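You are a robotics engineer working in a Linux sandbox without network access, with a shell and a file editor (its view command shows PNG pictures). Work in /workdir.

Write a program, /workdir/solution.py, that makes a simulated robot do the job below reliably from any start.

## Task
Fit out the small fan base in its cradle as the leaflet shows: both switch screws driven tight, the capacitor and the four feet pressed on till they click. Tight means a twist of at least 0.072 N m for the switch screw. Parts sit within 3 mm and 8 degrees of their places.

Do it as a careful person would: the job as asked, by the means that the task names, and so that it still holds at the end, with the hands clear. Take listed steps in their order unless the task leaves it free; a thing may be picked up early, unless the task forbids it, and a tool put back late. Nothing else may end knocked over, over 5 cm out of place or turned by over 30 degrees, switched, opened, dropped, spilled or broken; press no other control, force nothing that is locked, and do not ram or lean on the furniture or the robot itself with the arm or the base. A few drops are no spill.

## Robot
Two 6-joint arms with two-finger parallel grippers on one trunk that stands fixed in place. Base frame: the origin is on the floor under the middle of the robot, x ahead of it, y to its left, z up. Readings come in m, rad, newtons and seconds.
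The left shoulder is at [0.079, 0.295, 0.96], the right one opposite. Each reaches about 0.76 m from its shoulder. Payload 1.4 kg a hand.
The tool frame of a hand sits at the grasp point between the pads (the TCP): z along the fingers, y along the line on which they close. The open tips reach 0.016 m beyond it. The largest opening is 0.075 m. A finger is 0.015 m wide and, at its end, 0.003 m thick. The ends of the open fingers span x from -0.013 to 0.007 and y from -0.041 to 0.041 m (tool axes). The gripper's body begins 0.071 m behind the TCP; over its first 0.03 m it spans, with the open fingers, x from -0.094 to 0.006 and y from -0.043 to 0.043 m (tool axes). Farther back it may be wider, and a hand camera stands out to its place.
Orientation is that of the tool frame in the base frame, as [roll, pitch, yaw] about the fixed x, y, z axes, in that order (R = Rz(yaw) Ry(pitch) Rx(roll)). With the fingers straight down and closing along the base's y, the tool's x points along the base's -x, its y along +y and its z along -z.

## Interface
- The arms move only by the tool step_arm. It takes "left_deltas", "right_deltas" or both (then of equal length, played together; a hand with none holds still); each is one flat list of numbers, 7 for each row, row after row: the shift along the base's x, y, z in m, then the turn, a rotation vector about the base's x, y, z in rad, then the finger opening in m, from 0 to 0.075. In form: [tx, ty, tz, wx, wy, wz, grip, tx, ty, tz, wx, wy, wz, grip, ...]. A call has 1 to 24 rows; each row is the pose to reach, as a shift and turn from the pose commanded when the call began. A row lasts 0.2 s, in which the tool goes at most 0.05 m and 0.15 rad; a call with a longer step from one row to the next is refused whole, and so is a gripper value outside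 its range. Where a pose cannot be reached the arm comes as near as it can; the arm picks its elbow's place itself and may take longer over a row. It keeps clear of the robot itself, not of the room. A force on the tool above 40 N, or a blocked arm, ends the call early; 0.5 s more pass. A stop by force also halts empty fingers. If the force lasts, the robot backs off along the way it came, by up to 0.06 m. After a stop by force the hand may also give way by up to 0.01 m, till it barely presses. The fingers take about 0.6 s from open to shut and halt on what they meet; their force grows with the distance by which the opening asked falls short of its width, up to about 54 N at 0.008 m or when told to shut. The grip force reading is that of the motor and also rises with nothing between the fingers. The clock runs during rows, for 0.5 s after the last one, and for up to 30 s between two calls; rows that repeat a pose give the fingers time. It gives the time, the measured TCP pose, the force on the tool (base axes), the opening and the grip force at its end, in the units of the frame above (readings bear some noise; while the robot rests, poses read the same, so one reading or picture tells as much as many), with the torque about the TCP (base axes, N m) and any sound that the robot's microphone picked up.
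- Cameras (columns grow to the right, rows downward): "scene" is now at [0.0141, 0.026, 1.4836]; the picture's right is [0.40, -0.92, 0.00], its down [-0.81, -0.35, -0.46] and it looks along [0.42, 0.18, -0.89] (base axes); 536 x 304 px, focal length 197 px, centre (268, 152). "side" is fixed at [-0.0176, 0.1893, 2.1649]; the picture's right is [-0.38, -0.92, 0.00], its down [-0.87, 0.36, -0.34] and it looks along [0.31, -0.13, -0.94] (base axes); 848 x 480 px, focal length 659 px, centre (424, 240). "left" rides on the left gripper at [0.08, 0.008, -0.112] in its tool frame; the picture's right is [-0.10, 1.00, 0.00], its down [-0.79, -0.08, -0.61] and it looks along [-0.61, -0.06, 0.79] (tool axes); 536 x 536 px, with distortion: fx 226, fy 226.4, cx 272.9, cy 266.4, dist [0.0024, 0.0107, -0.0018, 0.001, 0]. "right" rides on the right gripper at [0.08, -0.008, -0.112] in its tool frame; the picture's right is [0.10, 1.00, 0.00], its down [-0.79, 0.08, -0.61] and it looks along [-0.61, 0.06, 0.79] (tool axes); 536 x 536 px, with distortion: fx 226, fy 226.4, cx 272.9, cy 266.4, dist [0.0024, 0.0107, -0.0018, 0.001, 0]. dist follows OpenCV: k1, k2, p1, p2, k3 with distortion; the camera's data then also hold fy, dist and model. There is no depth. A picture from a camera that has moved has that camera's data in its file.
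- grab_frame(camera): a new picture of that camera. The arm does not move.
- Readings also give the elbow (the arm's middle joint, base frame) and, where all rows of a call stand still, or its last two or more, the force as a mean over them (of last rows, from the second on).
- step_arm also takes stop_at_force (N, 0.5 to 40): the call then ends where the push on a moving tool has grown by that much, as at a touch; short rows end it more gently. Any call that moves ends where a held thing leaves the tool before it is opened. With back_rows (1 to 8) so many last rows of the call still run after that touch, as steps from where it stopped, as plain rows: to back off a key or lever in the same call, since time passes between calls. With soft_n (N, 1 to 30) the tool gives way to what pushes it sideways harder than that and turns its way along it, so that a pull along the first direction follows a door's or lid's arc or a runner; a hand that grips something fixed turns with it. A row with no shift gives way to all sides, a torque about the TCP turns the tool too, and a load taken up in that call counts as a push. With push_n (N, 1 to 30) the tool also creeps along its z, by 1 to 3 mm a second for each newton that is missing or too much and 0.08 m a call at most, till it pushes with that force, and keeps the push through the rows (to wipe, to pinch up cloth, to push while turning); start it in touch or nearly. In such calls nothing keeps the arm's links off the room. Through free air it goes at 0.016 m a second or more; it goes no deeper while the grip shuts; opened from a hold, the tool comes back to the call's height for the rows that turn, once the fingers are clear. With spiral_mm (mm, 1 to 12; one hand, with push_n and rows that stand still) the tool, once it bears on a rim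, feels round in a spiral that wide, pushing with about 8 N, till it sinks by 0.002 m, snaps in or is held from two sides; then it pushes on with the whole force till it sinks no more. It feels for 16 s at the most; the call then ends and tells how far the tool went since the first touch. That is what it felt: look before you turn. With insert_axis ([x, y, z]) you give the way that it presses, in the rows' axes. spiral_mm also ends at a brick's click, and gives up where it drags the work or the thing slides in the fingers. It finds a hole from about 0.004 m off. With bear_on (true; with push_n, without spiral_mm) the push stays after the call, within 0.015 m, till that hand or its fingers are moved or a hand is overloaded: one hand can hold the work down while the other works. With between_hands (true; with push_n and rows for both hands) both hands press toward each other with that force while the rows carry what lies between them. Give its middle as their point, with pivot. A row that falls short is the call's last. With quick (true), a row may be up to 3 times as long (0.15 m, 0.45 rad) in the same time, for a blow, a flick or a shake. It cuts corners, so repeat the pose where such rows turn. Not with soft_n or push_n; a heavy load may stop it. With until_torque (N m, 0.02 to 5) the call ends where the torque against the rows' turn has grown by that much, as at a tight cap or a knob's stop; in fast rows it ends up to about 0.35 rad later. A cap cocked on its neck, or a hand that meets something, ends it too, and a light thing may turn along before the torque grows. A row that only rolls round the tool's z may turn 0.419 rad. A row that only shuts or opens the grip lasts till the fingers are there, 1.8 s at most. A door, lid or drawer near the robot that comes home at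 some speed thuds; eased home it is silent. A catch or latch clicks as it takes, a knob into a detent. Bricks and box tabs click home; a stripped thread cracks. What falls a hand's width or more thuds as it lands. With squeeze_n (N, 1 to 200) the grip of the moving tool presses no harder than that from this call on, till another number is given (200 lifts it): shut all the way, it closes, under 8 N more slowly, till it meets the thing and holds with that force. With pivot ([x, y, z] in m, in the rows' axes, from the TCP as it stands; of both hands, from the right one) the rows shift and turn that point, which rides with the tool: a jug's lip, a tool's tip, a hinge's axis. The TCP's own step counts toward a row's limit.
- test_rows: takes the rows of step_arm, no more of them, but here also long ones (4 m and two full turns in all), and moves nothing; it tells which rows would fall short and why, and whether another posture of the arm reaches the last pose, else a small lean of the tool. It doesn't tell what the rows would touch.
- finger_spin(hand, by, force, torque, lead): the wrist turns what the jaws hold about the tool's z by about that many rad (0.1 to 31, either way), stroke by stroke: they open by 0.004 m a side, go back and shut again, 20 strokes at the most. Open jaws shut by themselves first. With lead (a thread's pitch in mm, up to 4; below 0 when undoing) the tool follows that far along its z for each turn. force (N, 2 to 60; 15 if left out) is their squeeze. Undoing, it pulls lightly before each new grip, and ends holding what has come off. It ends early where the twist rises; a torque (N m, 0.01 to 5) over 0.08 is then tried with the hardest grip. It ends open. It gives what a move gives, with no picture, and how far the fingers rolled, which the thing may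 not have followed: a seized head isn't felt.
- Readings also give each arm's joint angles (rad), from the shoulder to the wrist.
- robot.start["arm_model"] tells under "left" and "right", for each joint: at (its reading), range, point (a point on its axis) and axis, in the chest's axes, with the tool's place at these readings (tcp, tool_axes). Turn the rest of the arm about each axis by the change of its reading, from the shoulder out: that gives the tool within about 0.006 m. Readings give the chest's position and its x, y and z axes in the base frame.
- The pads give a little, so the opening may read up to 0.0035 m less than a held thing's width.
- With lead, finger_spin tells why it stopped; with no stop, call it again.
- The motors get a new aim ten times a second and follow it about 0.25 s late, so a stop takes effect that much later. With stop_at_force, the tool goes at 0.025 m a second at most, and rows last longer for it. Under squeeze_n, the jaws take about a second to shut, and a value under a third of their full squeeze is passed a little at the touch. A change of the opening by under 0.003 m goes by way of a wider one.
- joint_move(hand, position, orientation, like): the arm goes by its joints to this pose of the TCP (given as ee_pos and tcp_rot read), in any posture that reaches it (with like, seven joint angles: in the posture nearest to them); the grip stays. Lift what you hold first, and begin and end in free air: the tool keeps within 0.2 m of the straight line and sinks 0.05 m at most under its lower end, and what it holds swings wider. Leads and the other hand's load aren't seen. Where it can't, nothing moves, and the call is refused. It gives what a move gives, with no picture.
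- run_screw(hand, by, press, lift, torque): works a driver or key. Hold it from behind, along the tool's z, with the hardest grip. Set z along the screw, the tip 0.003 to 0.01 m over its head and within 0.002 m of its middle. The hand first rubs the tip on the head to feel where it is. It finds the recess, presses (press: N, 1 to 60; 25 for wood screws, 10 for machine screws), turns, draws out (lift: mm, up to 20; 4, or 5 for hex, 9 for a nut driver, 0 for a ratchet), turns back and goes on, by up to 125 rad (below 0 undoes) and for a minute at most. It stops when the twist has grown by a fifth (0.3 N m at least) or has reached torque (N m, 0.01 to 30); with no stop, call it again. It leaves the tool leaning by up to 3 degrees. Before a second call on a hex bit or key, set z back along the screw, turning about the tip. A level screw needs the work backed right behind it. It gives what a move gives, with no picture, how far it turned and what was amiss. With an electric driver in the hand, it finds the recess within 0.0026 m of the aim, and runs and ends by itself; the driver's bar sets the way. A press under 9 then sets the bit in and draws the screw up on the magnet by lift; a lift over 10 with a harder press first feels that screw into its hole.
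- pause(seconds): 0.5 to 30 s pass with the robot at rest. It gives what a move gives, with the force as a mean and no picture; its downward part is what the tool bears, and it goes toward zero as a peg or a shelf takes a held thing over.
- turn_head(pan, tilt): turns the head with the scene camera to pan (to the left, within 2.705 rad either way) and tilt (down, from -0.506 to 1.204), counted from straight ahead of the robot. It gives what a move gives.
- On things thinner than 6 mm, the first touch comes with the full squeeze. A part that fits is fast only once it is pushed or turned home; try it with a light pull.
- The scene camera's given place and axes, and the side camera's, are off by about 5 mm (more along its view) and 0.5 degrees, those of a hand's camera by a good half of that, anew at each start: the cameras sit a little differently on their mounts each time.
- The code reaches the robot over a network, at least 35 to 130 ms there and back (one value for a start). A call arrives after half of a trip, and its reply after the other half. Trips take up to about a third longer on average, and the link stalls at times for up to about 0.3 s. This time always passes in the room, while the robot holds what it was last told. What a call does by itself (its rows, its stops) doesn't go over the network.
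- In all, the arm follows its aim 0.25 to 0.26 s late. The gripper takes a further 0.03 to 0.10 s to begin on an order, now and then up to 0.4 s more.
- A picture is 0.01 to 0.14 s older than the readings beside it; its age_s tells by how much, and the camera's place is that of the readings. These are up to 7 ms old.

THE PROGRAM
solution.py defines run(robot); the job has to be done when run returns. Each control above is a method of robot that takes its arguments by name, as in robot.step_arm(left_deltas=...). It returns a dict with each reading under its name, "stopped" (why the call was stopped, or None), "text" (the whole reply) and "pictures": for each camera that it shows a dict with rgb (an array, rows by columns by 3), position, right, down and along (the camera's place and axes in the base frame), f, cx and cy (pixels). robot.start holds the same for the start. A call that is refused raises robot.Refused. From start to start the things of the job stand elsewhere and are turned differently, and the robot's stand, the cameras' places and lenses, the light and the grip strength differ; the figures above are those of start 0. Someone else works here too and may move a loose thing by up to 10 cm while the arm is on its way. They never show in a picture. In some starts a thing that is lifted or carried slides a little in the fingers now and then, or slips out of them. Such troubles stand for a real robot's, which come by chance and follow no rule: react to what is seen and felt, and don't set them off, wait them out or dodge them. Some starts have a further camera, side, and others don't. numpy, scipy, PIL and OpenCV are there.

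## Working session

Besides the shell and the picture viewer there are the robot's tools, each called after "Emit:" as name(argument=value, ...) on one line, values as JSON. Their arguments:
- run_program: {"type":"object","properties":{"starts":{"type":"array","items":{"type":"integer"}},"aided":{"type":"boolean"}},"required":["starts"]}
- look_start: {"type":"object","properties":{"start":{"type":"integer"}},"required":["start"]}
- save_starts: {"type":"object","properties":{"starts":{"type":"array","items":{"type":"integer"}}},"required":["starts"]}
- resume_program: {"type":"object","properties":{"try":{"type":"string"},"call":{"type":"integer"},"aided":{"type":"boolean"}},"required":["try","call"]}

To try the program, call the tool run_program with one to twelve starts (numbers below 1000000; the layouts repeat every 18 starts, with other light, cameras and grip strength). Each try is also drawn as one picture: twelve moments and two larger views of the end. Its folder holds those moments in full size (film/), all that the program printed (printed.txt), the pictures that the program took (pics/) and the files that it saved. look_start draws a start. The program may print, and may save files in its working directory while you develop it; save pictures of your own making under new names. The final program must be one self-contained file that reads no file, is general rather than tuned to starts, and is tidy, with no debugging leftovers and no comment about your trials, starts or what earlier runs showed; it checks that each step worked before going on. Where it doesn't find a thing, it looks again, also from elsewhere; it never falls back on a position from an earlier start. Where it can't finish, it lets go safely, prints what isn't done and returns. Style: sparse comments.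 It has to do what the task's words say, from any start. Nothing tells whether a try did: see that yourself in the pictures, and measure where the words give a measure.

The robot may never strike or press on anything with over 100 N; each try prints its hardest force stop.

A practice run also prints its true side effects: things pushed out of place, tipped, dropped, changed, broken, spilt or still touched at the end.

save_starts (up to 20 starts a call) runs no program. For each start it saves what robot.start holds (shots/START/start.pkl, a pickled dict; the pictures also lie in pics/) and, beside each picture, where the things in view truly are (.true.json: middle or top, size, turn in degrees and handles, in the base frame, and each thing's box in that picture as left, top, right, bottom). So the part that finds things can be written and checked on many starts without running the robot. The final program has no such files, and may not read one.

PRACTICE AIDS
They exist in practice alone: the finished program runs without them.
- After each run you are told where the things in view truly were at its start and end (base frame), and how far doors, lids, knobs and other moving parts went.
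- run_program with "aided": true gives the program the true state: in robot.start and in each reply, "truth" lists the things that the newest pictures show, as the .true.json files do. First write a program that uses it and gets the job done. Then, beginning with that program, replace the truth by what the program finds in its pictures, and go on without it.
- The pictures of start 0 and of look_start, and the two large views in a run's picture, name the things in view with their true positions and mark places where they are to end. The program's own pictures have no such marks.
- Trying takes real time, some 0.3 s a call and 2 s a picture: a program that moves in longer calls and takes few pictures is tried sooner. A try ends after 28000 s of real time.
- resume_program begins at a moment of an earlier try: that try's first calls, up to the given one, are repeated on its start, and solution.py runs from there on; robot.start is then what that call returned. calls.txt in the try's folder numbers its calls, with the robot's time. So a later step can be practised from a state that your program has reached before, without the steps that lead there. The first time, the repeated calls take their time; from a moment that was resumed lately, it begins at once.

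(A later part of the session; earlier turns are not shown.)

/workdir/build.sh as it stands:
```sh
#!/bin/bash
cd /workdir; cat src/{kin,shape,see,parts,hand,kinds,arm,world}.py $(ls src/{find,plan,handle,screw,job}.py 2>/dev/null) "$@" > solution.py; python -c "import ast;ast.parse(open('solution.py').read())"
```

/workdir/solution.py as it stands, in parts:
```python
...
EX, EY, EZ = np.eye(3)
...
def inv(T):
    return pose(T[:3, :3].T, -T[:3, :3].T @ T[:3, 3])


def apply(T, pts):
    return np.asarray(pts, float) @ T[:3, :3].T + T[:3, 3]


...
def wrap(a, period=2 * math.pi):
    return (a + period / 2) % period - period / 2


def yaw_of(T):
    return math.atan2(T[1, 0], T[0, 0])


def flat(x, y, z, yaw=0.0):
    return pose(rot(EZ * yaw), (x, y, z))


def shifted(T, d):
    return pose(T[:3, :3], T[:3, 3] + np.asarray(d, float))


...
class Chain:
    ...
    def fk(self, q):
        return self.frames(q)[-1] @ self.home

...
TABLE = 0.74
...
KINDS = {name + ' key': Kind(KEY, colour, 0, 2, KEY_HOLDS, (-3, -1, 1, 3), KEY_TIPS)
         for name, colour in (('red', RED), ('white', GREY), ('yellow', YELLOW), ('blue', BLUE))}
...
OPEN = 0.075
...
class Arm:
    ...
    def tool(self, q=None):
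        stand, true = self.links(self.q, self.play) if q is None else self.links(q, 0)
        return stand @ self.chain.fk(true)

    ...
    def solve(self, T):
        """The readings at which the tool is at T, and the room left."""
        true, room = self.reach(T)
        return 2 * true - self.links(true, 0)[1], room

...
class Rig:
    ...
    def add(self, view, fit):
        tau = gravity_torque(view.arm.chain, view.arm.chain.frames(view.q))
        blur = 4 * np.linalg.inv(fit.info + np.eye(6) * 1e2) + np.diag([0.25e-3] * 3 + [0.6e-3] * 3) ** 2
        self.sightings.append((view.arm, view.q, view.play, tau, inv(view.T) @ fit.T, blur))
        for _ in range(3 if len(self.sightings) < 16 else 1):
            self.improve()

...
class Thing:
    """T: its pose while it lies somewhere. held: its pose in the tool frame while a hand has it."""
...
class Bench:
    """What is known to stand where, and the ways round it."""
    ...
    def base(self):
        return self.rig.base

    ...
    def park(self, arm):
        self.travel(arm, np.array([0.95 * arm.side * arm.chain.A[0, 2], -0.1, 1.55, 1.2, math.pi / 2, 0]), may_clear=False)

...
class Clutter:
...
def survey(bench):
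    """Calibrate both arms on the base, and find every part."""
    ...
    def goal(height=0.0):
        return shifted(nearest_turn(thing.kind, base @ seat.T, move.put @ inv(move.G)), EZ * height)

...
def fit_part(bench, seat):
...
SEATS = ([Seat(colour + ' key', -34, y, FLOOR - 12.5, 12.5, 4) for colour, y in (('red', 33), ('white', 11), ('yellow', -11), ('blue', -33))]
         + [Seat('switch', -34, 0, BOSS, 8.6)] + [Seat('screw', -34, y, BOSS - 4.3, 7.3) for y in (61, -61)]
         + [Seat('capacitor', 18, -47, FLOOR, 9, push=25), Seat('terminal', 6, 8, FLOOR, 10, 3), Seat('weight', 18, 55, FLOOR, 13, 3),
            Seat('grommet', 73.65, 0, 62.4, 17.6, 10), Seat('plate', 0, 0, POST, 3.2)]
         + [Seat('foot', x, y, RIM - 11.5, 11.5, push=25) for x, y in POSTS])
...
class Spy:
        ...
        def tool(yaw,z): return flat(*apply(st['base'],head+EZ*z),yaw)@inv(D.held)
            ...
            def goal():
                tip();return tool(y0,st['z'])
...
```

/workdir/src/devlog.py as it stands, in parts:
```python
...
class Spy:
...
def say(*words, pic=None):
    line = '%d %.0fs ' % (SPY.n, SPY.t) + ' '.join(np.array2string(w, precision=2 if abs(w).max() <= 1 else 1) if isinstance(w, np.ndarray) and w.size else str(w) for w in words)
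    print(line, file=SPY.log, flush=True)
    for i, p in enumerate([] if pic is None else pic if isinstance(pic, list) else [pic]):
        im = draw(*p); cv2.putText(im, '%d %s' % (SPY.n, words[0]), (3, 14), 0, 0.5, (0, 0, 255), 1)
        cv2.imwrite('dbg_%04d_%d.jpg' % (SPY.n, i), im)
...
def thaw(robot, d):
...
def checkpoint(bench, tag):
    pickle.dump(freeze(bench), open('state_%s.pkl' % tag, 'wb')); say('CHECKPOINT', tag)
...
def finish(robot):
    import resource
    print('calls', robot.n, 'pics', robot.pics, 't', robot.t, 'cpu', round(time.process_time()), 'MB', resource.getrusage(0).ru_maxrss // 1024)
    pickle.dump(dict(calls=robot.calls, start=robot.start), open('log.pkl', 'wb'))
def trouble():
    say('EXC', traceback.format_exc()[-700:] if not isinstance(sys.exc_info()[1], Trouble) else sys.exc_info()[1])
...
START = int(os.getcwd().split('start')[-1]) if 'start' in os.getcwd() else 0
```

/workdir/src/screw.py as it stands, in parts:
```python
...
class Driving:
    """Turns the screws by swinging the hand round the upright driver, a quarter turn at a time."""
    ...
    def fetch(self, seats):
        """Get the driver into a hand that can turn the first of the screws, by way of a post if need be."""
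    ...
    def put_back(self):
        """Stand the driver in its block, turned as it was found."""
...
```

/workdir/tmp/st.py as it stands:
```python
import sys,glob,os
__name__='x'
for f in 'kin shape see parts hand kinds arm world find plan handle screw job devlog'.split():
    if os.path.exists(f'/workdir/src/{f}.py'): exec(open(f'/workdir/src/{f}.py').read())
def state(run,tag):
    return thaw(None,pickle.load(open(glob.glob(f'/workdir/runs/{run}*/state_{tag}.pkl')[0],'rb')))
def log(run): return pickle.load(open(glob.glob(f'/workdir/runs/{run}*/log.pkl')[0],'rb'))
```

```bash
cd /workdir; cat >> src/devlog.py <<'EOF'
SHORT={'ballast weight':'weight','cord grommet':'grommet','piano switch':'switch','push-in foot':'foot','run capacitor':'capacitor','switch screw':'screw','terminal block':'terminal','vented base plate':'plate','yellow cross screwdriver':'driver'}
def patch(W):
    """compare the survey with the truth, and mend it"""
    seen=[]
    for L in [SPY.start.get('truth')]+[c[2].get('truth') for c in SPY.calls]:
        for t in L or []:
            if 'centre' in t and not any(o['name']==t['name'] and np.linalg.norm(np.subtract(o['centre'],t['centre']))<0.004 for o in seen): seen.append(t)
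    b=[t for t in seen if t['name']=='small fan base'][0];M=W.base@inv(flat(b['centre'][0],b['centre'][1],TABLE,yaw_of(W.base)+wrap(math.radians(b['yaw']+90)-yaw_of(W.base),math.pi)))
    good=[t for t in W.things if 'block' in t.name]
    for t in seen:
        n=SHORT.get(t['name'],t['name'].replace('piano ',''))
        if n not in KINDS: continue
        c=apply(M,t['centre']);k=KINDS[n];r=int(np.argmin([abs(np.degrees(np.arccos(R[2,2]))-t['tilt']) for R in k.rests]))
        m=[x for x in W.things if x.name==n and np.linalg.norm((x.at-c)[:2])<0.008 and x.rest==r and (k.round or abs(wrap(yaw_of(x.T)-math.radians(t['yaw']+90)-yaw_of(M),math.pi))<0.2)]
        if m: good.append(m[0])
        else:
            say('PATCH',n,apply(inv(W.base),c)*1e3,t['yaw'],t['tilt'],'had',[(apply(inv(W.base),x.at)*1e3,x.rest) for x in W.things if x.name==n])
            T=flat(c[0],c[1],TABLE,math.radians(t['yaw']+90)+yaw_of(M))@k.rests[r]
            if n=='plate': T[2,3]=t['centre'][2]-0.0062
            good.append(Thing(n,T,r))
    W.things=good
def steps(W,todo):
    for k in todo:
        t0=time.time()
        try:
            if k=='D':
                D=Driving(W);D.MOST=4;D.run(SEATS[5:7])
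            elif k=='F':
                D=Driving(W);D.run(SEATS[5:7])
            elif k=='R':
                D=Driving(W);D.fetch(SEATS[5:7]);D.put_back()
            else: fit_part(W,SEATS[k])
        except Exception:
            trouble()
            for a in W.arms:
                if a.load:
                    t=a.load;a.load=None;t.T=None;t.fitted=True;W.park(a);a.fingers(OPEN)
            if not isinstance(k,str): SEATS[k].done=True
        say('STEP',k,'real %.0f s'%(time.time()-t0));checkpoint(W,str(k))
EOF
cat > tmp/e.py <<'EOF'
TODO={2:[0,1,2,3,4],6:[4,5,6,'D'],9:[7,8,9,10],14:[11,12,13,14,15],20:[7,8,9,10],24:[11,12,13,14,15],27:[4,5,6,'D'],32:[4,5,6,'D'],0:['R',10,7],5:['R',11,12],10:[0,1,2,3],17:[7,8,9,10,11]}
def run(robot):
    robot=Spy(robot)
    try:
        W=Bench(robot);survey(W);patch(W);checkpoint(W,'survey')
        steps(W,TODO[START])
        for a in W.arms: W.park(a)
    except Exception: trouble()
    finish(robot)
EOF
./build.sh src/devlog.py tmp/e.py; python -m pyflakes solution.py 2>&1 | head; cat > tmp/names.py <<'EOF'
import ast,builtins,sys
t=ast.parse(open('/workdir/solution.py').read());d=set(dir(builtins))
for n in ast.walk(t):
    if isinstance(n,(ast.FunctionDef,ast.ClassDef)): d.add(n.name)
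    elif isinstance(n,ast.Name) and not isinstance(n.ctx,ast.Load): d.add(n.id)
    elif isinstance(n,ast.arg): d.add(n.arg)
    elif isinstance(n,ast.alias): d.add((n.asname or n.name).split('.')[0])
    elif isinstance(n,ast.ExceptHandler): d.add(n.name)
print('undefined',{n.id for n in ast.walk(t) if isinstance(n,ast.Name) and n.id not in d})
EOF
python tmp/names.py
cat > tmp/dry.py <<'EOF'
# dry run on a true bench with a perfect kinematic robot and blind cameras
exec(open('/workdir/tmp/st.py').read())
import time
class Dry:
    Refused=KeyError
    def __init__(s): s.n=0;s.t=0;s.truth=None;s.log=sys.stdout
def load(st):
    W=thaw(None,pickle.load(open(f'/workdir/tmp/tb{st}.pkl','rb')));W.learning=False
    for a in W.arms: a.fix=np.eye(4);a.clicks=0;a.play=np.zeros(6)
    for s in SEATS: s.done=False
    return W
SPY=Dry();cv2.imwrite=lambda *a:0
def note(a,q): a.q=np.array(q);a.sent=a.chain.fk(a.q);a.reply={'stopped':None,'text':'',a.name+'_ft_torque':[0,0,0]};SPY.n+=1
def follow(a,path,grip=None,**k): note(a,path[-1]);a.gap=a.gap if a.load else a.grip;return True
def settle(a,goal,w,offset=0,tries=0): note(a,a.solve(shifted(goal(),EZ*(np.ravel(offset*np.ones(6))[2]*0.002)))[0]);return 0
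def dip(a,d,f=0,at=None): note(a,a.solve(shifted(a.tool(),-EZ*d))[0]);a.clicks+=f>10
def shake(a,path,*k): note(a,path[-1])
def fingers(a,g): a.grip=g;a.gap=g if g else WIDTH[0]
WIDTH=[0.022];Arm.follow,Arm.settle,Arm.dip,Arm.shake,Arm.fingers=follow,settle,dip,shake,fingers
PIC=pickle.load(open('/workdir/runs/017_start50/log.pkl','rb'))['start']['pictures']
class Cam:
    def grab_frame(s,camera): return {'pictures':{camera:dict(PIC[camera],rgb=np.full((536,536,3),128,np.uint8))}}
_take=take
def take(b,m,t): WIDTH[0]=m.width-0.0015;r=_take(b,m,t);WIDTH[0]=0.022;return r
_confirm=confirm
def confirm(v,t): return None if _confirm(v,t) is None else True
_sight=Driving.sight
Driving.sight=lambda s,*a:(_sight(s,*a),True)[1]
if __name__=='x' and len(sys.argv)>2:
    W=load(int(sys.argv[1]));W.robot=Cam();checkpoint=lambda *a:0
    steps(W,eval(sys.argv[2]))
EOF
timeout 500 python tmp/dry.py 6 "[0,4,5,6,'D',7,12]" 2>&1 | cut -c1-170 | grep -v "sight\|gauge\|slide\|block\|confirm" | head -90
```

```text
python3.13: No module named pyflakes
undefined {'STATE'}
0 0s move red key left cost 0.3 tilt [12. 12.] None 0.0
5 0s take red key left q2 2.31 slack 24 room 12 off 0.0 n 0 [ 0.02  0.07  0.01 -0.24  0.05 -0.05] gap 12.2 of 13.7 share 0.00 base 0.00
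10 0s  aim 0.0 n 0 q2 1.39 [-0.1  0.  16. ] aside [0. 0.]
11 0s  dip [ 0.27  0.55 -0.  ] xyz [-0.2  0.1  6.5] base 0.00 
12 0s  shaken [ 0.13  0.28 -0.  ] xyz [-0.1  0.   1.5] base 0.00 
12 0s IN red key attempt 0
14 0s check red key share 0.00 n 117 base 0.00 [0. 0. 0. 0. 0. 0.] 
14 0s STEP 0 real 3 s
14 0s move switch left cost 0.3 tilt [12. 12.] None 0.0
19 0s take switch left q2 1.80 slack 24 room 6 off 0.0 n 0 [ 0.05  0.06  0.01 -0.22  0.16 -0.04] gap 25.8 of 27.3 share 0.00 base 0.00
23 0s  aim 0.0 n 0 q2 1.28 [-0.1  0.  12.1] aside [0. 0.]
24 0s  dip [ 0.31  0.54 -0.  ] xyz [-0.1  0.1  2.6] base 0.00 
25 0s  shaken [ 0.15  0.27 -0.  ] xyz [-0.1  0.  -1. ] base 0.00 
25 0s IN switch attempt 0
27 0s check switch share 0.00 n 246 base 0.00 [0. 0. 0. 0. 0. 0.] 
27 0s STEP 4 real 3 s
27 0s move screw left cost 2.8 tilt [30. 30.] None 0.0
32 0s take screw left q2 0.86 slack 20 room 6 off 0.0 n 0 [ 0.09  0.01  0.01 -0.05  0.31  0.01] gap 7.5 of 9.0 share 0.00 base 0.00
37 0s  aim 0.0 n 0 q2 1.59 [-0.1  0.  10.8] aside [0. 0.]
38 0s  dip [ 0.59 -0.04  0.  ] xyz [-0.2  0.   1.3] base 0.00 
38 0s IN screw attempt 0
40 0s check screw share 0.00 n 33 base 0.00 [0. 0. 0. 0. 0. 0.] 
40 0s STEP 5 real 4 s
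40 0s move screw left cost 3.6 tilt [30. 30.] None 0.0
49 0s take screw left q2 0.85 slack 9 room 4 off 0.0 n 0 [ 0.09  0.01  0.01 -0.04  0.31  0.  ] gap 7.5 of 9.0 share 0.00 base 0.00
53 0s  aim 0.0 n 0 q2 1.54 [-0.1  0.  10.8] aside [0. 0.]
54 0s  dip [-0.56  0.21  0.01] xyz [-0.2  0.1  1.3] base 0.00 
54 0s IN screw attempt 0
56 0s check screw share 0.00 n 28 base 0.00 [0. 0. 0. 0. 0. 0.] 
56 0s STEP 6 real 4 s
56 0s first right 48.0 0.1 [ 58.3 -26.7]
61 0s take driver right off 0.0 gap 22.0 []
62 0s   in hand share 0.00 [0. 0. 0. 0. 0. 0.] grip [-0.1   0.   -0.08  0.    0.32  0.  ] []
62 0s relay [-56.  -81.   76.8] left 48.0 0.1
65 0s  point 0.0 n 0 q2 1.34 [0.1 0.1 5.1]
67 0s   depth [ 0.1  0.1 -8.9] []
68 0s   depth [  0.1   0.1 -20.8] []
69 0s   depth [  0.1   0.1 -32.8] []
70 0s   depth [  0.1   0.1 -44.7] []
72 0s stood deep 44.7 yaw off home 33 []
77 0s take driver left off 0.0 gap 22.0 []
78 0s   in hand share 0.00 [0. 0. 0. 0. 0. 0.] grip [ 0.07  0.    0.04 -0.   -0.21  0.  ] []
82 0s  point 0.0 n 0 q2 1.84 [-0.1  0.   5. ]
83 0s  dip 0 [-0.2  0.1 -6. ] aside [0. 0.]
83 0s  end 0 [-0.1  0.2 -6. ] deep 2.8 felt [] lean 48 []
86 0s  point 0.0 n 0 q2 1.84 [-0.1  0.   5. ]
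87 0s  dip 1 [-0.2  0.1 -6. ] aside [0. 0.]
87 0s  end 1 [-0.1  0.2 -6. ] deep 2.8 felt [] lean 48 []
90 0s  point 0.0 n 0 q2 1.83 [-0.1  0.   5. ]
91 0s  dip 2 [ 1.4  2.  -6. ] aside [2.5 0. ]
91 0s  end 2 [ 2.4  0.2 -6. ] deep 2.8 felt [] lean 48 []
94 0s  point 0.0 n 0 q2 1.84 [-0.1  0.   5. ]
95 0s  dip 3 [-1.8 -1.9 -6. ] aside [-2.5  0. ]
95 0s  end 3 [-2.6  0.2 -6. ] deep 2.8 felt [] lean 48 []
100 0s  point 0.0 n 0 q2 1.69 [-0.1  0.1  5. ]
101 0s  dip 0 [-0.2  0.1 -6. ] aside [0. 0.]
101 0s  end 0 [-0.1  0.2 -6. ] deep 2.8 felt [] lean 48 []
104 0s  point 0.0 n 0 q2 1.69 [-0.1  0.1  5. ]
105 0s  dip 1 [-0.2  0.1 -6. ] aside [0. 0.]
105 0s  end 1 [-0.1  0.2 -6. ] deep 2.8 felt [] lean 48 []
108 0s  point 0.0 n 0 q2 1.68 [-0.1  0.1  5. ]
109 0s  dip 2 [ 1.9  1.6 -6. ] aside [2.5 0. ]
109 0s  end 2 [ 2.4  0.2 -6. ] deep 2.8 felt [] lean 48 []
112 0s  point 0.0 n 0 q2 1.69 [-0.1  0.1  5. ]
113 0s  dip 3 [-2.2 -1.3 -6. ] aside [-2.5  0. ]
113 0s  end 3 [-2.6  0.2 -6. ] deep 2.8 felt [] lean 48 []
114 0s relay back [-56.  -81.   76.8] right 48.0 0.1
117 0s  point 0.0 n 0 q2 2.11 [-0.1  0.   5. ]
119 0s   depth [-0.1  0.  -9. ] []
120 0s   depth [ -0.1   0.  -21.1] []
121 0s   depth [ -0.1   0.  -33.1] []
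122 0s   depth [ -0.1   0.  -45.2] []
124 0s stood deep 45.2 yaw off home 33 []
129 0s take driver right off 0.0 gap 22.0 []
130 0s   in hand share 0.00 [0. 0. 0. 0. 0. 0.] grip [-0.1   0.   -0.08  0.    0.32  0.  ] []
133 0s  point 0.0 n 0 q2 1.12 [0.1 0.  5.1]
135 0s   depth [ 0.1  0.  -8.9] []
136 0s   depth [  0.1   0.  -20.8] []
137 0s   depth [  0.1   0.  -32.8] []
138 0s   depth [  0.1   0.  -44.7] []
140 0s stood deep 44.7 yaw off home -0 []
140 0s STEP D real 12 s
140 0s move capacitor left cost 0.3 tilt [6. 6.] None 0.0
145 0s take capacitor left q2 1.47 slack 24 room 10 off 0.0 n 0 [ 0.01  0.08  0.02 -0.31  0.02 -0.03] gap 22.5 of 24.0 share 0.00 base 0.00
149 0s  aim 0.0 n 0 q2 1.18 [-0.1  0.  12.5] aside [0. 0.]
150 0s  dip [-0.19 -0.61  0.  ] xyz [-0.2  0.   3. ] base 0.00 
151 0s  push 6 [-0.3  0.1  1.9] 0
152 0s  push 10 [-0.34  0.09  0.9 ] 0
153 0s  push 14 [-0.43  0.11 -0.13] 1
153 0s IN capacitor attempt 0
```

Emit:
run_program(starts=[2,6,9,14,20,24,27,32,0,5,10,17], aided=true)

```text
start 2: the program ran to its end; ended at 759 s after 777 calls; force stops 0; side effects: none; picture: runs/027_start2/film.png
truly, at the start (base frame, m): red piano key middle [0.333, 0.214, 0.753], turned 179.0 degrees; white piano key middle [0.138, 0.537, 0.753], turned -44.0 degrees; yellow piano key middle [0.176, 0.432, 0.753], turned 179.0 degrees; blue piano key middle [0.303, 0.35, 0.753], turned 175.0 degrees; piano switch middle [0.402, 0.262, 0.751], turned -45.0 degrees; ballast weight middle [0.609, 0.367, 0.749], turned -165.0 degrees; terminal block middle [0.559, 0.103, 0.747], turned 112.0 degrees; cord grommet middle [0.309, 0.486, 0.748], turned 149.0 degrees; vented base plate middle [0.248, 0.639, 0.757], turned 67.0 degrees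; switch screw middle [0.421, 0.134, 0.748], turned 177.0 degrees; run capacitor middle [0.506, 0.179, 0.753], turned -127.0 degrees; push-in foot middle [0.534, 0.509, 0.752], turned -157.0 degrees; push-in foot middle [0.481, 0.568, 0.752], turned -120.0 degrees; push-in foot middle [0.655, 0.331, 0.752], turned -86.0 degrees; push-in foot middle [0.488, 0.098, 0.752], turned 150.0 degrees; small fan base middle [0.442, 0.428, 0.787], turned -45.0 degrees
truly, at the end (base frame, m): red piano key middle [0.394, 0.427, 0.78], turned -45.0 degrees; white piano key middle [0.409, 0.412, 0.78], turned 134.0 degrees; yellow piano key middle [0.425, 0.396, 0.78], turned 135.0 degrees; blue piano key middle [0.303, 0.35, 0.753], turned 175.0 degrees; piano switch middle [0.417, 0.404, 0.804], turned -45.0 degrees; ballast weight middle [0.609, 0.367, 0.749], turned -165.0 degrees; terminal block middle [0.559, 0.103, 0.747], turned 112.0 degrees; cord grommet middle [0.309, 0.486, 0.748], turned 149.0 degrees; vented base plate middle [0.248, 0.639, 0.757], turned 67.0 degrees; switch screw middle [0.503, 0.24, 0.748], turned -69.0 degrees; run capacitor middle [0.506, 0.179, 0.753], turned -127.0 degrees; push-in foot middle [0.534, 0.509, 0.752], turned -157.0 degrees; push-in foot middle [0.481, 0.568, 0.752], turned -120.0 degrees; push-in foot middle [0.655, 0.331, 0.752], turned -86.0 degrees; push-in foot middle [0.488, 0.098, 0.752], turned 150.0 degrees; plate rest middle [0.29, 0.594, 0.746], turned -45.0 degrees
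calls 777 pics 364 t 758.9 cpu 69 MB 196

start 6: the program ran to its end; ended at 1090 s after 1010 calls; force stops 0; side effects: none; picture: runs/027_start6/film.png
truly, at the start (base frame, m): red piano key middle [0.33, 0.33, 0.753], turned 94.0 degrees; white piano key middle [0.387, 0.284, 0.753], turned 12.0 degrees; yellow piano key middle [0.395, -0.018, 0.753], turned -93.0 degrees; blue piano key middle [0.621, 0.332, 0.753], turned 20.0 degrees; piano switch middle [0.368, 0.44, 0.751], turned 83.0 degrees; ballast weight middle [0.402, -0.11, 0.749], turned -96.0 degrees; terminal block middle [0.482, -0.132, 0.747], turned -21.0 degrees; cord grommet middle [0.392, 0.214, 0.748], turned 76.0 degrees; vented base plate middle [0.554, 0.496, 0.755], turned 95.0 degrees; switch screw middle [0.542, -0.064, 0.748], turned 177.0 degrees; run capacitor middle [0.331, -0.047, 0.753], turned 36.0 degrees; push-in foot middle [0.296, 0.275, 0.752], turned -99.0 degrees; push-in foot middle [0.329, -0.196, 0.752], turned -99.0 degrees; push-in foot middle [0.367, 0.142, 0.752], turned 111.0 degrees; push-in foot middle [0.556, 0.029, 0.752], turned -19.0 degrees; small fan base middle [0.515, 0.19, 0.787], turned -90.0 degrees
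truly, at the end (base frame, m): red piano key middle [0.33, 0.33, 0.753], turned 94.0 degrees; white piano key middle [0.387, 0.284, 0.753], turned 12.0 degrees; yellow piano key middle [0.395, -0.018, 0.753], turned -93.0 degrees; blue piano key middle [0.621, 0.332, 0.753], turned 20.0 degrees; piano switch middle [0.481, 0.19, 0.804], turned -90.0 degrees; ballast weight middle [0.402, -0.11, 0.749], turned -96.0 degrees; terminal block middle [0.482, -0.132, 0.747], turned -21.0 degrees; cord grommet middle [0.392, 0.214, 0.748], turned 76.0 degrees; vented base plate middle [0.554, 0.496, 0.755], turned 95.0 degrees; run capacitor middle [0.331, -0.047, 0.753], turned 36.0 degrees; push-in foot middle [0.296, 0.275, 0.752], turned -99.0 degrees; push-in foot middle [0.329, -0.196, 0.752], turned -99.0 degrees; push-in foot middle [0.367, 0.142, 0.752], turned 111.0 degrees; push-in foot middle [0.556, 0.029, 0.752], turned -19.0 degrees; brass thumb nut middle [0.355, 0.625, 0.745], turned -95.0 degrees; motor rotor middle [0.39, 0.72, 0.805], turned -90.0 degrees
calls 1010 pics 471 t 1089.8 cpu 107 MB 206

start 9: the program ran to its end; ended at 100 s after 48 calls; force stops 0; side effects: none; picture: runs/027_start9/film.png
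truly, at the start (base frame, m): red piano key middle [0.372, 0.319, 0.753], turned 9.0 degrees; white piano key middle [0.242, 0.302, 0.753], turned -16.0 degrees; yellow piano key middle [0.326, 0.398, 0.753], turned 47.0 degrees; blue piano key middle [0.21, 0.444, 0.753], turned 174.0 degrees; piano switch middle [0.28, 0.371, 0.751], turned -52.0 degrees; ballast weight middle [0.555, 0.428, 0.749], turned -49.0 degrees; terminal block middle [0.512, 0.459, 0.747], turned 48.0 degrees; cord grommet middle [0.137, 0.526, 0.748], turned 132.0 degrees; vented base plate middle [0.174, 0.73, 0.756], turned 16.0 degrees; switch screw middle [0.395, 0.263, 0.748], turned 43.0 degrees; run capacitor middle [0.412, 0.174, 0.753], turned -153.0 degrees; push-in foot middle [0.337, 0.237, 0.752], turned -106.0 degrees; push-in foot middle [0.507, 0.112, 0.752], turned 114.0 degrees; push-in foot middle [0.569, 0.482, 0.752], turned -174.0 degrees; push-in foot middle [0.606, 0.313, 0.752], turned 177.0 degrees; plate rest middle [0.219, 0.665, 0.746], turned -45.0 degrees
truly, at the end (base frame, m): red piano key middle [0.372, 0.319, 0.753], turned 9.0 degrees; white piano key middle [0.242, 0.302, 0.753], turned -16.0 degrees; yellow piano key middle [0.326, 0.398, 0.753], turned 47.0 degrees; blue piano key middle [0.21, 0.444, 0.753], turned 174.0 degrees; piano switch middle [0.28, 0.371, 0.751], turned -52.0 degrees; ballast weight middle [0.555, 0.428, 0.749], turned -49.0 degrees; terminal block middle [0.512, 0.459, 0.747], turned 48.0 degrees; cord grommet middle [0.137, 0.526, 0.748], turned 132.0 degrees; vented base plate middle [0.174, 0.73, 0.756], turned 16.0 degrees; switch screw middle [0.395, 0.263, 0.748], turned 43.0 degrees; switch screw middle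 [0.476, 0.582, 0.748], turned 27.0 degrees; run capacitor middle [0.412, 0.174, 0.753], turned -153.0 degrees; push-in foot middle [0.337, 0.237, 0.752], turned -106.0 degrees; push-in foot middle [0.507, 0.112, 0.752], turned 114.0 degrees; push-in foot middle [0.569, 0.482, 0.752], turned -174.0 degrees; push-in foot middle [0.606, 0.313, 0.752], turned 177.0 degrees
calls 48 pics 16 t 99.6 cpu 11 MB 172

start 14: the program ran to its end; ended at 138 s after 65 calls; force stops 0; side effects: none; picture: runs/027_start14/film.png
truly, at the start (base frame, m): red piano key middle [0.579, 0.264, 0.753], turned -154.0 degrees; white piano key middle [0.355, 0.165, 0.753], turned -29.0 degrees; yellow piano key middle [0.324, 0.299, 0.753], turned -48.0 degrees; blue piano key middle [0.308, 0.142, 0.753], turned 40.0 degrees; piano switch middle [0.337, 0.039, 0.751], turned -71.0 degrees; ballast weight middle [0.546, -0.032, 0.749], turned 27.0 degrees; terminal block middle [0.337, -0.217, 0.747], turned -63.0 degrees; cord grommet middle [0.264, 0.268, 0.748], turned 54.0 degrees; vented base plate middle [0.496, 0.376, 0.758], turned 0.0 degrees; switch screw middle [0.239, 0.006, 0.748], turned -137.0 degrees; switch screw middle [0.276, 0.049, 0.748], turned -97.0 degrees; run capacitor middle [0.311, -0.13, 0.753], turned 42.0 degrees; push-in foot middle [0.568, 0.202, 0.752], turned -160.0 degrees; push-in foot middle [0.537, -0.086, 0.752], turned 88.0 degrees; push-in foot middle [0.251, 0.163, 0.752], turned -59.0 degrees; push-in foot middle [0.411, 0.004, 0.752], turned 154.0 degrees
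truly, at the end (base frame, m): red piano key middle [0.579, 0.264, 0.753], turned -154.0 degrees; white piano key middle [0.355, 0.165, 0.753], turned -29.0 degrees; yellow piano key middle [0.324, 0.299, 0.753], turned -48.0 degrees; blue piano key middle [0.308, 0.142, 0.753], turned 40.0 degrees; piano switch middle [0.337, 0.039, 0.751], turned -71.0 degrees; ballast weight middle [0.546, -0.032, 0.749], turned 27.0 degrees; terminal block middle [0.337, -0.217, 0.747], turned -63.0 degrees; cord grommet middle [0.264, 0.268, 0.748], turned 54.0 degrees; vented base plate middle [0.496, 0.376, 0.758], turned 0.0 degrees; switch screw middle [0.239, 0.006, 0.748], turned -137.0 degrees; switch screw middle [0.276, 0.049, 0.748], turned -97.0 degrees; run capacitor middle [0.311, -0.13, 0.753], turned 42.0 degrees; push-in foot middle [0.568, 0.202, 0.752], turned -160.0 degrees; push-in foot middle [0.537, -0.086, 0.752], turned 88.0 degrees; push-in foot middle [0.411, 0.004, 0.752], turned 154.0 degrees; leaflet middle [0.719, 0.14, 0.873], turned -90.0 degrees
calls 65 pics 24 t 137.7 cpu 15 MB 199

start 20: the program ran to its end; ended at 266 s after 167 calls; force stops 0; side effects: none; picture: runs/027_start20/film.png
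truly, at the start (base frame, m): red piano key middle [0.333, 0.214, 0.753], turned 179.0 degrees; white piano key middle [0.138, 0.537, 0.753], turned -44.0 degrees; yellow piano key middle [0.176, 0.432, 0.753], turned 179.0 degrees; blue piano key middle [0.303, 0.35, 0.753], turned 175.0 degrees; piano switch middle [0.402, 0.262, 0.751], turned -45.0 degrees; ballast weight middle [0.609, 0.367, 0.749], turned -165.0 degrees; terminal block middle [0.559, 0.103, 0.747], turned 112.0 degrees; cord grommet middle [0.309, 0.486, 0.748], turned 149.0 degrees; vented base plate middle [0.248, 0.639, 0.757], turned 67.0 degrees; switch screw middle [0.421, 0.134, 0.748], turned 177.0 degrees; run capacitor middle [0.506, 0.179, 0.753], turned -127.0 degrees; push-in foot middle [0.534, 0.509, 0.752], turned -157.0 degrees; push-in foot middle [0.481, 0.568, 0.752], turned -120.0 degrees; push-in foot middle [0.655, 0.331, 0.752], turned -86.0 degrees; push-in foot middle [0.488, 0.098, 0.752], turned 150.0 degrees; small fan base middle [0.442, 0.428, 0.787], turned -45.0 degrees
truly, at the end (base frame, m): red piano key middle [0.333, 0.214, 0.753], turned 179.0 degrees; white piano key middle [0.138, 0.537, 0.753], turned -44.0 degrees; blue piano key middle [0.303, 0.35, 0.753], turned 175.0 degrees; piano switch middle [0.402, 0.262, 0.751], turned -45.0 degrees; ballast weight middle [0.609, 0.367, 0.749], turned -165.0 degrees; terminal block middle [0.44, 0.438, 0.786], turned 134.0 degrees; cord grommet middle [0.309, 0.486, 0.748], turned 149.0 degrees; vented base plate middle [0.248, 0.639, 0.757], turned 67.0 degrees; switch screw middle [0.421, 0.134, 0.748], turned 177.0 degrees; run capacitor middle [0.487, 0.407, 0.792], turned -45.0 degrees; push-in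 foot middle [0.534, 0.509, 0.752], turned -157.0 degrees; push-in foot middle [0.481, 0.568, 0.752], turned -120.0 degrees; push-in foot middle [0.655, 0.331, 0.752], turned -86.0 degrees; push-in foot middle [0.488, 0.098, 0.752], turned 150.0 degrees; plate rest middle [0.29, 0.594, 0.746], turned -45.0 degrees; small fan base middle [0.441, 0.428, 0.787], turned -45.0 degrees
calls 167 pics 73 t 265.8 cpu 27 MB 205

start 24: the program ran to its end; ended at 1024 s after 1012 calls; force stops 0; side effects: none; picture: runs/027_start24/film.png
truly, at the start (base frame, m): red piano key middle [0.33, 0.33, 0.753], turned 94.0 degrees; white piano key middle [0.387, 0.284, 0.753], turned 12.0 degrees; yellow piano key middle [0.395, -0.018, 0.753], turned -93.0 degrees; blue piano key middle [0.621, 0.332, 0.753], turned 20.0 degrees; piano switch middle [0.369, 0.44, 0.751], turned 83.0 degrees; ballast weight middle [0.402, -0.11, 0.749], turned -96.0 degrees; terminal block middle [0.482, -0.132, 0.747], turned -21.0 degrees; cord grommet middle [0.392, 0.214, 0.748], turned 76.0 degrees; vented base plate middle [0.554, 0.496, 0.755], turned 95.0 degrees; switch screw middle [0.542, -0.064, 0.748], turned 177.0 degrees; switch screw middle [0.638, 0.118, 0.748], turned 164.0 degrees; run capacitor middle [0.331, -0.047, 0.753], turned 36.0 degrees; push-in foot middle [0.296, 0.275, 0.752], turned -99.0 degrees; push-in foot middle [0.328, -0.197, 0.752], turned -99.0 degrees; push-in foot middle [0.367, 0.142, 0.752], turned 110.0 degrees; push-in foot middle [0.556, 0.029, 0.752], turned -19.0 degrees
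truly, at the end (base frame, m): red piano key middle [0.33, 0.33, 0.753], turned 94.0 degrees; white piano key middle [0.387, 0.284, 0.753], turned 12.0 degrees; yellow piano key middle [0.395, -0.018, 0.753], turned -93.0 degrees; blue piano key middle [0.621, 0.332, 0.753], turned 20.0 degrees; piano switch middle [0.369, 0.44, 0.751], turned 83.0 degrees; ballast weight middle [0.402, -0.11, 0.749], turned -96.0 degrees; terminal block middle [0.482, -0.132, 0.747], turned -21.0 degrees; cord grommet middle [0.392, 0.214, 0.748], turned 76.0 degrees; vented base plate middle [0.554, 0.496, 0.755], turned 95.0 degrees; switch screw middle [0.542, -0.064, 0.748], turned 177.0 degrees; run capacitor middle [0.331, -0.047, 0.753], turned 36.0 degrees; push-in foot middle [0.458, 0.271, 0.82], turned -96.0 degrees; push-in foot middle [0.57, 0.109, 0.82], turned -51.0 degrees; push-in foot middle [0.57, 0.271, 0.82], turned 126.0 degrees; push-in foot middle [0.458, 0.109, 0.82], turned -79.0 degrees; brass thumb nut middle [0.355, 0.625, 0.745], turned -95.0 degrees
calls 1012 pics 462 t 1024.3 cpu 97 MB 207

start 27: the program ran to its end; ended at 211 s after 155 calls; force stops 0; side effects: fb screw1 is still touched; picture: runs/027_start27/film.png
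truly, at the start (base frame, m): red piano key middle [0.372, 0.319, 0.753], turned 9.0 degrees; white piano key middle [0.242, 0.302, 0.753], turned -16.0 degrees; yellow piano key middle [0.326, 0.398, 0.753], turned 47.0 degrees; blue piano key middle [0.21, 0.444, 0.753], turned 174.0 degrees; piano switch middle [0.28, 0.371, 0.751], turned -52.0 degrees; ballast weight middle [0.555, 0.428, 0.749], turned -49.0 degrees; terminal block middle [0.512, 0.459, 0.747], turned 48.0 degrees; cord grommet middle [0.137, 0.526, 0.748], turned 132.0 degrees; vented base plate middle [0.174, 0.73, 0.756], turned 16.0 degrees; switch screw middle [0.395, 0.263, 0.748], turned 43.0 degrees; run capacitor middle [0.412, 0.174, 0.753], turned -153.0 degrees; push-in foot middle [0.337, 0.237, 0.752], turned -106.0 degrees; push-in foot middle [0.507, 0.112, 0.752], turned 114.0 degrees; push-in foot middle [0.569, 0.482, 0.752], turned -174.0 degrees; push-in foot middle [0.606, 0.313, 0.752], turned 177.0 degrees; plate rest middle [0.219, 0.665, 0.746], turned -45.0 degrees
truly, at the end (base frame, m): red piano key middle [0.372, 0.319, 0.753], turned 9.0 degrees; white piano key middle [0.242, 0.302, 0.753], turned -16.0 degrees; yellow piano key middle [0.326, 0.398, 0.753], turned 47.0 degrees; blue piano key middle [0.21, 0.444, 0.753], turned 174.0 degrees; piano switch middle [0.347, 0.474, 0.804], turned -45.0 degrees; ballast weight middle [0.555, 0.428, 0.749], turned -49.0 degrees; terminal block middle [0.512, 0.459, 0.747], turned 48.0 degrees; cord grommet middle [0.137, 0.526, 0.748], turned 132.0 degrees; vented base plate middle [0.174, 0.73, 0.756], turned 16.0 degrees; switch screw middle [0.476, 0.582, 0.777], turned 27.0 degrees; run capacitor middle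 [0.412, 0.174, 0.753], turned -153.0 degrees; push-in foot middle [0.337, 0.237, 0.752], turned -106.0 degrees; push-in foot middle [0.507, 0.112, 0.752], turned 114.0 degrees; push-in foot middle [0.569, 0.482, 0.752], turned -174.0 degrees; push-in foot middle [0.606, 0.313, 0.752], turned 177.0 degrees; leaflet middle [0.56, 0.677, 0.873], turned -45.0 degrees
calls 155 pics 67 t 210.6 cpu 32 MB 202

start 32: the program ran to its end; ended at 668 s after 594 calls; force stops 0; side effects: none; picture: runs/027_start32/film.png
truly, at the start (base frame, m): red piano key middle [0.579, 0.264, 0.753], turned -154.0 degrees; white piano key middle [0.355, 0.165, 0.753], turned -29.0 degrees; yellow piano key middle [0.324, 0.299, 0.753], turned -48.0 degrees; blue piano key middle [0.308, 0.142, 0.753], turned 40.0 degrees; piano switch middle [0.337, 0.039, 0.751], turned -71.0 degrees; ballast weight middle [0.546, -0.032, 0.749], turned 27.0 degrees; terminal block middle [0.337, -0.217, 0.747], turned -63.0 degrees; cord grommet middle [0.264, 0.268, 0.748], turned 54.0 degrees; vented base plate middle [0.496, 0.376, 0.758], turned 0.0 degrees; switch screw middle [0.239, 0.006, 0.748], turned -137.0 degrees; switch screw middle [0.276, 0.049, 0.748], turned -97.0 degrees; run capacitor middle [0.311, -0.13, 0.753], turned 42.0 degrees; push-in foot middle [0.568, 0.202, 0.752], turned -160.0 degrees; push-in foot middle [0.537, -0.086, 0.752], turned 88.0 degrees; push-in foot middle [0.251, 0.163, 0.752], turned -59.0 degrees; push-in foot middle [0.411, 0.004, 0.752], turned 154.0 degrees
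truly, at the end (base frame, m): red piano key middle [0.579, 0.264, 0.753], turned -154.0 degrees; white piano key middle [0.355, 0.165, 0.753], turned -29.0 degrees; yellow piano key middle [0.324, 0.299, 0.753], turned -48.0 degrees; blue piano key middle [0.308, 0.142, 0.753], turned 40.0 degrees; piano switch middle [0.431, 0.14, 0.804], turned -90.0 degrees; ballast weight middle [0.546, -0.032, 0.749], turned 27.0 degrees; terminal block middle [0.337, -0.217, 0.747], turned -63.0 degrees; cord grommet middle [0.264, 0.268, 0.748], turned 54.0 degrees; vented base plate middle [0.496, 0.376, 0.758], turned 0.0 degrees; switch screw middle [0.432, 0.202, 0.797], turned -12.0 degrees; switch screw middle [0.467, 0.055, 0.782], turned 68.0 degrees; run capacitor middle [0.311, -0.13, 0.753], turned 42.0 degrees; push-in foot middle [0.568, 0.202, 0.752], turned -160.0 degrees; push-in foot middle [0.537, -0.086, 0.752], turned 88.0 degrees; push-in foot middle [0.251, 0.163, 0.752], turned -59.0 degrees; push-in foot middle [0.411, 0.004, 0.752], turned 154.0 degrees
calls 594 pics 283 t 667.9 cpu 58 MB 198

start 0: the program ran to its end; ended at 320 s after 240 calls; force stops 0; side effects: none; picture: runs/027_start0/film.png
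truly, at the start (base frame, m): red piano key middle [0.424, 0.286, 0.753], turned 80.0 degrees; white piano key middle [0.444, 0.33, 0.753], turned -173.0 degrees; yellow piano key middle [0.444, -0.005, 0.753], turned 131.0 degrees; blue piano key middle [0.397, 0.219, 0.753], turned 142.0 degrees; piano switch middle [0.426, 0.114, 0.751], turned -80.0 degrees; ballast weight middle [0.42, -0.194, 0.749], turned -70.0 degrees; terminal block middle [0.381, -0.06, 0.747], turned 44.0 degrees; cord grommet middle [0.408, 0.442, 0.748], turned 180.0 degrees; vented base plate middle [0.572, 0.422, 0.758], turned -69.0 degrees; switch screw middle [0.695, 0.029, 0.748], turned -19.0 degrees; switch screw middle [0.642, 0.002, 0.748], turned -19.0 degrees; run capacitor middle [0.36, 0.036, 0.753], turned -83.0 degrees; push-in foot middle [0.652, -0.081, 0.752], turned 26.0 degrees; push-in foot middle [0.405, -0.139, 0.752], turned 92.0 degrees; push-in foot middle [0.445, -0.14, 0.752], turned 106.0 degrees; push-in foot middle [0.45, -0.088, 0.752], turned 71.0 degrees
truly, at the end (base frame, m): white piano key middle [0.444, 0.33, 0.753], turned -173.0 degrees; yellow piano key middle [0.444, -0.005, 0.753], turned 131.0 degrees; blue piano key middle [0.397, 0.219, 0.753], turned 142.0 degrees; piano switch middle [0.426, 0.114, 0.751], turned -80.0 degrees; ballast weight middle [0.42, -0.194, 0.749], turned -70.0 degrees; terminal block middle [0.381, -0.06, 0.747], turned 44.0 degrees; cord grommet middle [0.639, 0.141, 0.809], turned 91.0 degrees; vented base plate middle [0.572, 0.422, 0.758], turned -69.0 degrees; run capacitor middle [0.583, 0.094, 0.792], turned -90.0 degrees; push-in foot middle [0.652, -0.081, 0.752], turned 26.0 degrees; push-in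 foot middle [0.405, -0.139, 0.752], turned 92.0 degrees; push-in foot middle [0.445, -0.14, 0.752], turned 106.0 degrees; push-in foot middle [0.45, -0.088, 0.752], turned 71.0 degrees; motor rotor middle [0.44, 0.67, 0.805], turned -90.0 degrees; rocker switch middle [0.42, -0.468, 0.755], turned -95.0 degrees; brass thumb nut middle [0.405, 0.575, 0.745], turned -95.0 degrees
calls 240 pics 102 t 319.6 cpu 30 MB 199

start 5: the program ran to its end; ended at 872 s after 869 calls; force stops 0; side effects: fb driver on the floor; picture: runs/027_start5/film.png
truly, at the start (base frame, m): red piano key middle [0.506, 0.254, 0.753], turned 124.0 degrees; white piano key middle [0.49, 0.091, 0.753], turned 10.0 degrees; yellow piano key middle [0.49, 0.342, 0.753], turned 132.0 degrees; blue piano key middle [0.413, 0.096, 0.753], turned 68.0 degrees; piano switch middle [0.456, -0.043, 0.751], turned -93.0 degrees; ballast weight middle [0.672, -0.138, 0.749], turned 15.0 degrees; terminal block middle [0.739, -0.114, 0.747], turned 70.0 degrees; cord grommet middle [0.575, 0.178, 0.748], turned -82.0 degrees; vented base plate middle [0.631, 0.324, 0.757], turned -104.0 degrees; switch screw middle [0.503, -0.053, 0.748], turned -37.0 degrees; switch screw middle [0.409, -0.004, 0.748], turned 78.0 degrees; run capacitor middle [0.469, -0.198, 0.753], turned -96.0 degrees; push-in foot middle [0.423, -0.166, 0.752], turned 76.0 degrees; push-in foot middle [0.489, -0.317, 0.752], turned 5.0 degrees; push-in foot middle [0.434, -0.296, 0.752], turned -3.0 degrees; push-in foot middle [0.525, -0.264, 0.752], turned -104.0 degrees
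truly, at the end (base frame, m): red piano key middle [0.506, 0.254, 0.753], turned 124.0 degrees; white piano key middle [0.49, 0.091, 0.753], turned 10.0 degrees; yellow piano key middle [0.504, 0.337, 0.753], turned 132.0 degrees; blue piano key middle [0.413, 0.096, 0.753], turned 68.0 degrees; piano switch middle [0.456, -0.043, 0.751], turned -93.0 degrees; ballast weight middle [0.672, -0.138, 0.749], turned 15.0 degrees; terminal block middle [0.739, -0.114, 0.747], turned 70.0 degrees; cord grommet middle [0.575, 0.178, 0.748], turned -82.0 degrees; vented base plate middle [0.631, 0.324, 0.757], turned -104.0 degrees; run capacitor middle [0.469, -0.198, 0.753], turned -96.0 degrees; push-in foot middle [0.404, 0.044, 0.752], turned 122.0 degrees; push-in foot middle [0.489, -0.317, 0.752], turned 5.0 degrees; push-in foot middle [0.441, 0.249, 0.75], turned 1.0 degrees; push-in foot middle [0.525, -0.264, 0.752], turned -104.0 degrees; black bearing cap middle [0.405, 0.58, 0.745], turned -93.0 degrees; motor rotor middle [0.49, 0.57, 0.805], turned -90.0 degrees
calls 869 pics 405 t 872.4 cpu 91 MB 205

start 10: the program ran to its end; ended at 284 s after 152 calls; force stops 0; side effects: none; picture: runs/027_start10/film.png
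truly, at the start (base frame, m): red piano key middle [0.513, 0.042, 0.753], turned 90.0 degrees; white piano key middle [0.514, 0.319, 0.753], turned -73.0 degrees; yellow piano key middle [0.436, -0.188, 0.753], turned 144.0 degrees; blue piano key middle [0.418, 0.291, 0.753], turned 11.0 degrees; piano switch middle [0.465, 0.025, 0.751], turned -94.0 degrees; ballast weight middle [0.68, -0.083, 0.749], turned 120.0 degrees; terminal block middle [0.497, -0.079, 0.747], turned -141.0 degrees; cord grommet middle [0.459, 0.241, 0.748], turned 0.0 degrees; vented base plate middle [0.656, 0.363, 0.758], turned -76.0 degrees; switch screw middle [0.389, -0.209, 0.748], turned -66.0 degrees; switch screw middle [0.49, -0.131, 0.748], turned 28.0 degrees; run capacitor middle [0.406, 0.024, 0.753], turned 88.0 degrees; push-in foot middle [0.554, -0.04, 0.752], turned 137.0 degrees; push-in foot middle [0.489, -0.181, 0.752], turned 176.0 degrees; push-in foot middle [0.418, -0.088, 0.752], turned -146.0 degrees; push-in foot middle [0.571, -0.242, 0.752], turned 107.0 degrees
truly, at the end (base frame, m): red piano key middle [0.513, 0.042, 0.753], turned 90.0 degrees; white piano key middle [0.514, 0.319, 0.753], turned -73.0 degrees; yellow piano key middle [0.581, 0.08, 0.78], turned 90.0 degrees; blue piano key middle [0.418, 0.291, 0.753], turned 11.0 degrees; piano switch middle [0.465, 0.025, 0.751], turned -94.0 degrees; ballast weight middle [0.68, -0.083, 0.749], turned 120.0 degrees; terminal block middle [0.497, -0.079, 0.747], turned -141.0 degrees; cord grommet middle [0.459, 0.241, 0.748], turned 0.0 degrees; vented base plate middle [0.656, 0.363, 0.758], turned -76.0 degrees; switch screw middle [0.389, -0.209, 0.748], turned -66.0 degrees; run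 capacitor middle [0.406, 0.024, 0.753], turned 88.0 degrees; push-in foot middle [0.554, -0.04, 0.752], turned 137.0 degrees; push-in foot middle [0.489, -0.181, 0.752], turned 176.0 degrees; push-in foot middle [0.418, -0.088, 0.752], turned -146.0 degrees; push-in foot middle [0.571, -0.242, 0.752], turned 107.0 degrees; black bearing cap middle [0.405, 0.63, 0.745], turned -93.0 degrees
calls 152 pics 60 t 284.1 cpu 29 MB 211

start 17: the program ran to its end; ended at 347 s after 256 calls; force stops 0; side effects: none; picture: runs/027_start17/film.png
truly, at the start (base frame, m): red piano key middle [0.414, 0.36, 0.753], turned 26.0 degrees; white piano key middle [0.421, 0.065, 0.753], turned -130.0 degrees; yellow piano key middle [0.466, 0.302, 0.753], turned -177.0 degrees; blue piano key middle [0.351, 0.14, 0.753], turned -55.0 degrees; piano switch middle [0.395, -0.063, 0.751], turned 82.0 degrees; ballast weight middle [0.646, -0.154, 0.749], turned -179.0 degrees; terminal block middle [0.596, -0.114, 0.747], turned 98.0 degrees; cord grommet middle [0.419, 0.167, 0.748], turned 84.0 degrees; vented base plate middle [0.602, 0.277, 0.758], turned 66.0 degrees; switch screw middle [0.435, 0.166, 0.748], turned 65.0 degrees; switch screw middle [0.475, -0.087, 0.743], turned -170.0 degrees; run capacitor middle [0.568, -0.296, 0.753], turned 141.0 degrees; push-in foot middle [0.449, -0.156, 0.752], turned 12.0 degrees; push-in foot middle [0.448, -0.117, 0.752], turned -171.0 degrees; push-in foot middle [0.45, -0.26, 0.752], turned -140.0 degrees; push-in foot middle [0.378, -0.285, 0.752], turned 160.0 degrees
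truly, at the end (base frame, m): red piano key middle [0.414, 0.36, 0.753], turned 26.0 degrees; white piano key middle [0.421, 0.065, 0.753], turned -130.0 degrees; yellow piano key middle [0.466, 0.302, 0.753], turned -177.0 degrees; blue piano key middle [0.351, 0.14, 0.753], turned -55.0 degrees; piano switch middle [0.395, -0.063, 0.751], turned 82.0 degrees; ballast weight middle [0.582, 0.095, 0.788], turned -90.0 degrees; terminal block middle [0.571, 0.048, 0.786], turned 90.0 degrees; cord grommet middle [0.638, 0.039, 0.809], turned 90.0 degrees; vented base plate middle [0.602, 0.277, 0.758], turned 66.0 degrees; run capacitor middle [0.583, -0.008, 0.792], turned 90.0 degrees; push-in foot middle [0.449, -0.156, 0.752], turned 12.0 degrees; push-in foot middle [0.448, -0.117, 0.752], turned -171.0 degrees; push-in foot middle [0.45, -0.26, 0.752], turned -140.0 degrees; push-in foot middle [0.378, -0.285, 0.752], turned 160.0 degrees; motor rotor middle [0.44, 0.57, 0.805], turned -90.0 degrees; black bearing cap middle [0.355, 0.58, 0.745], turned -93.0 degrees
calls 256 pics 105 t 347.3 cpu 34 MB 209
```

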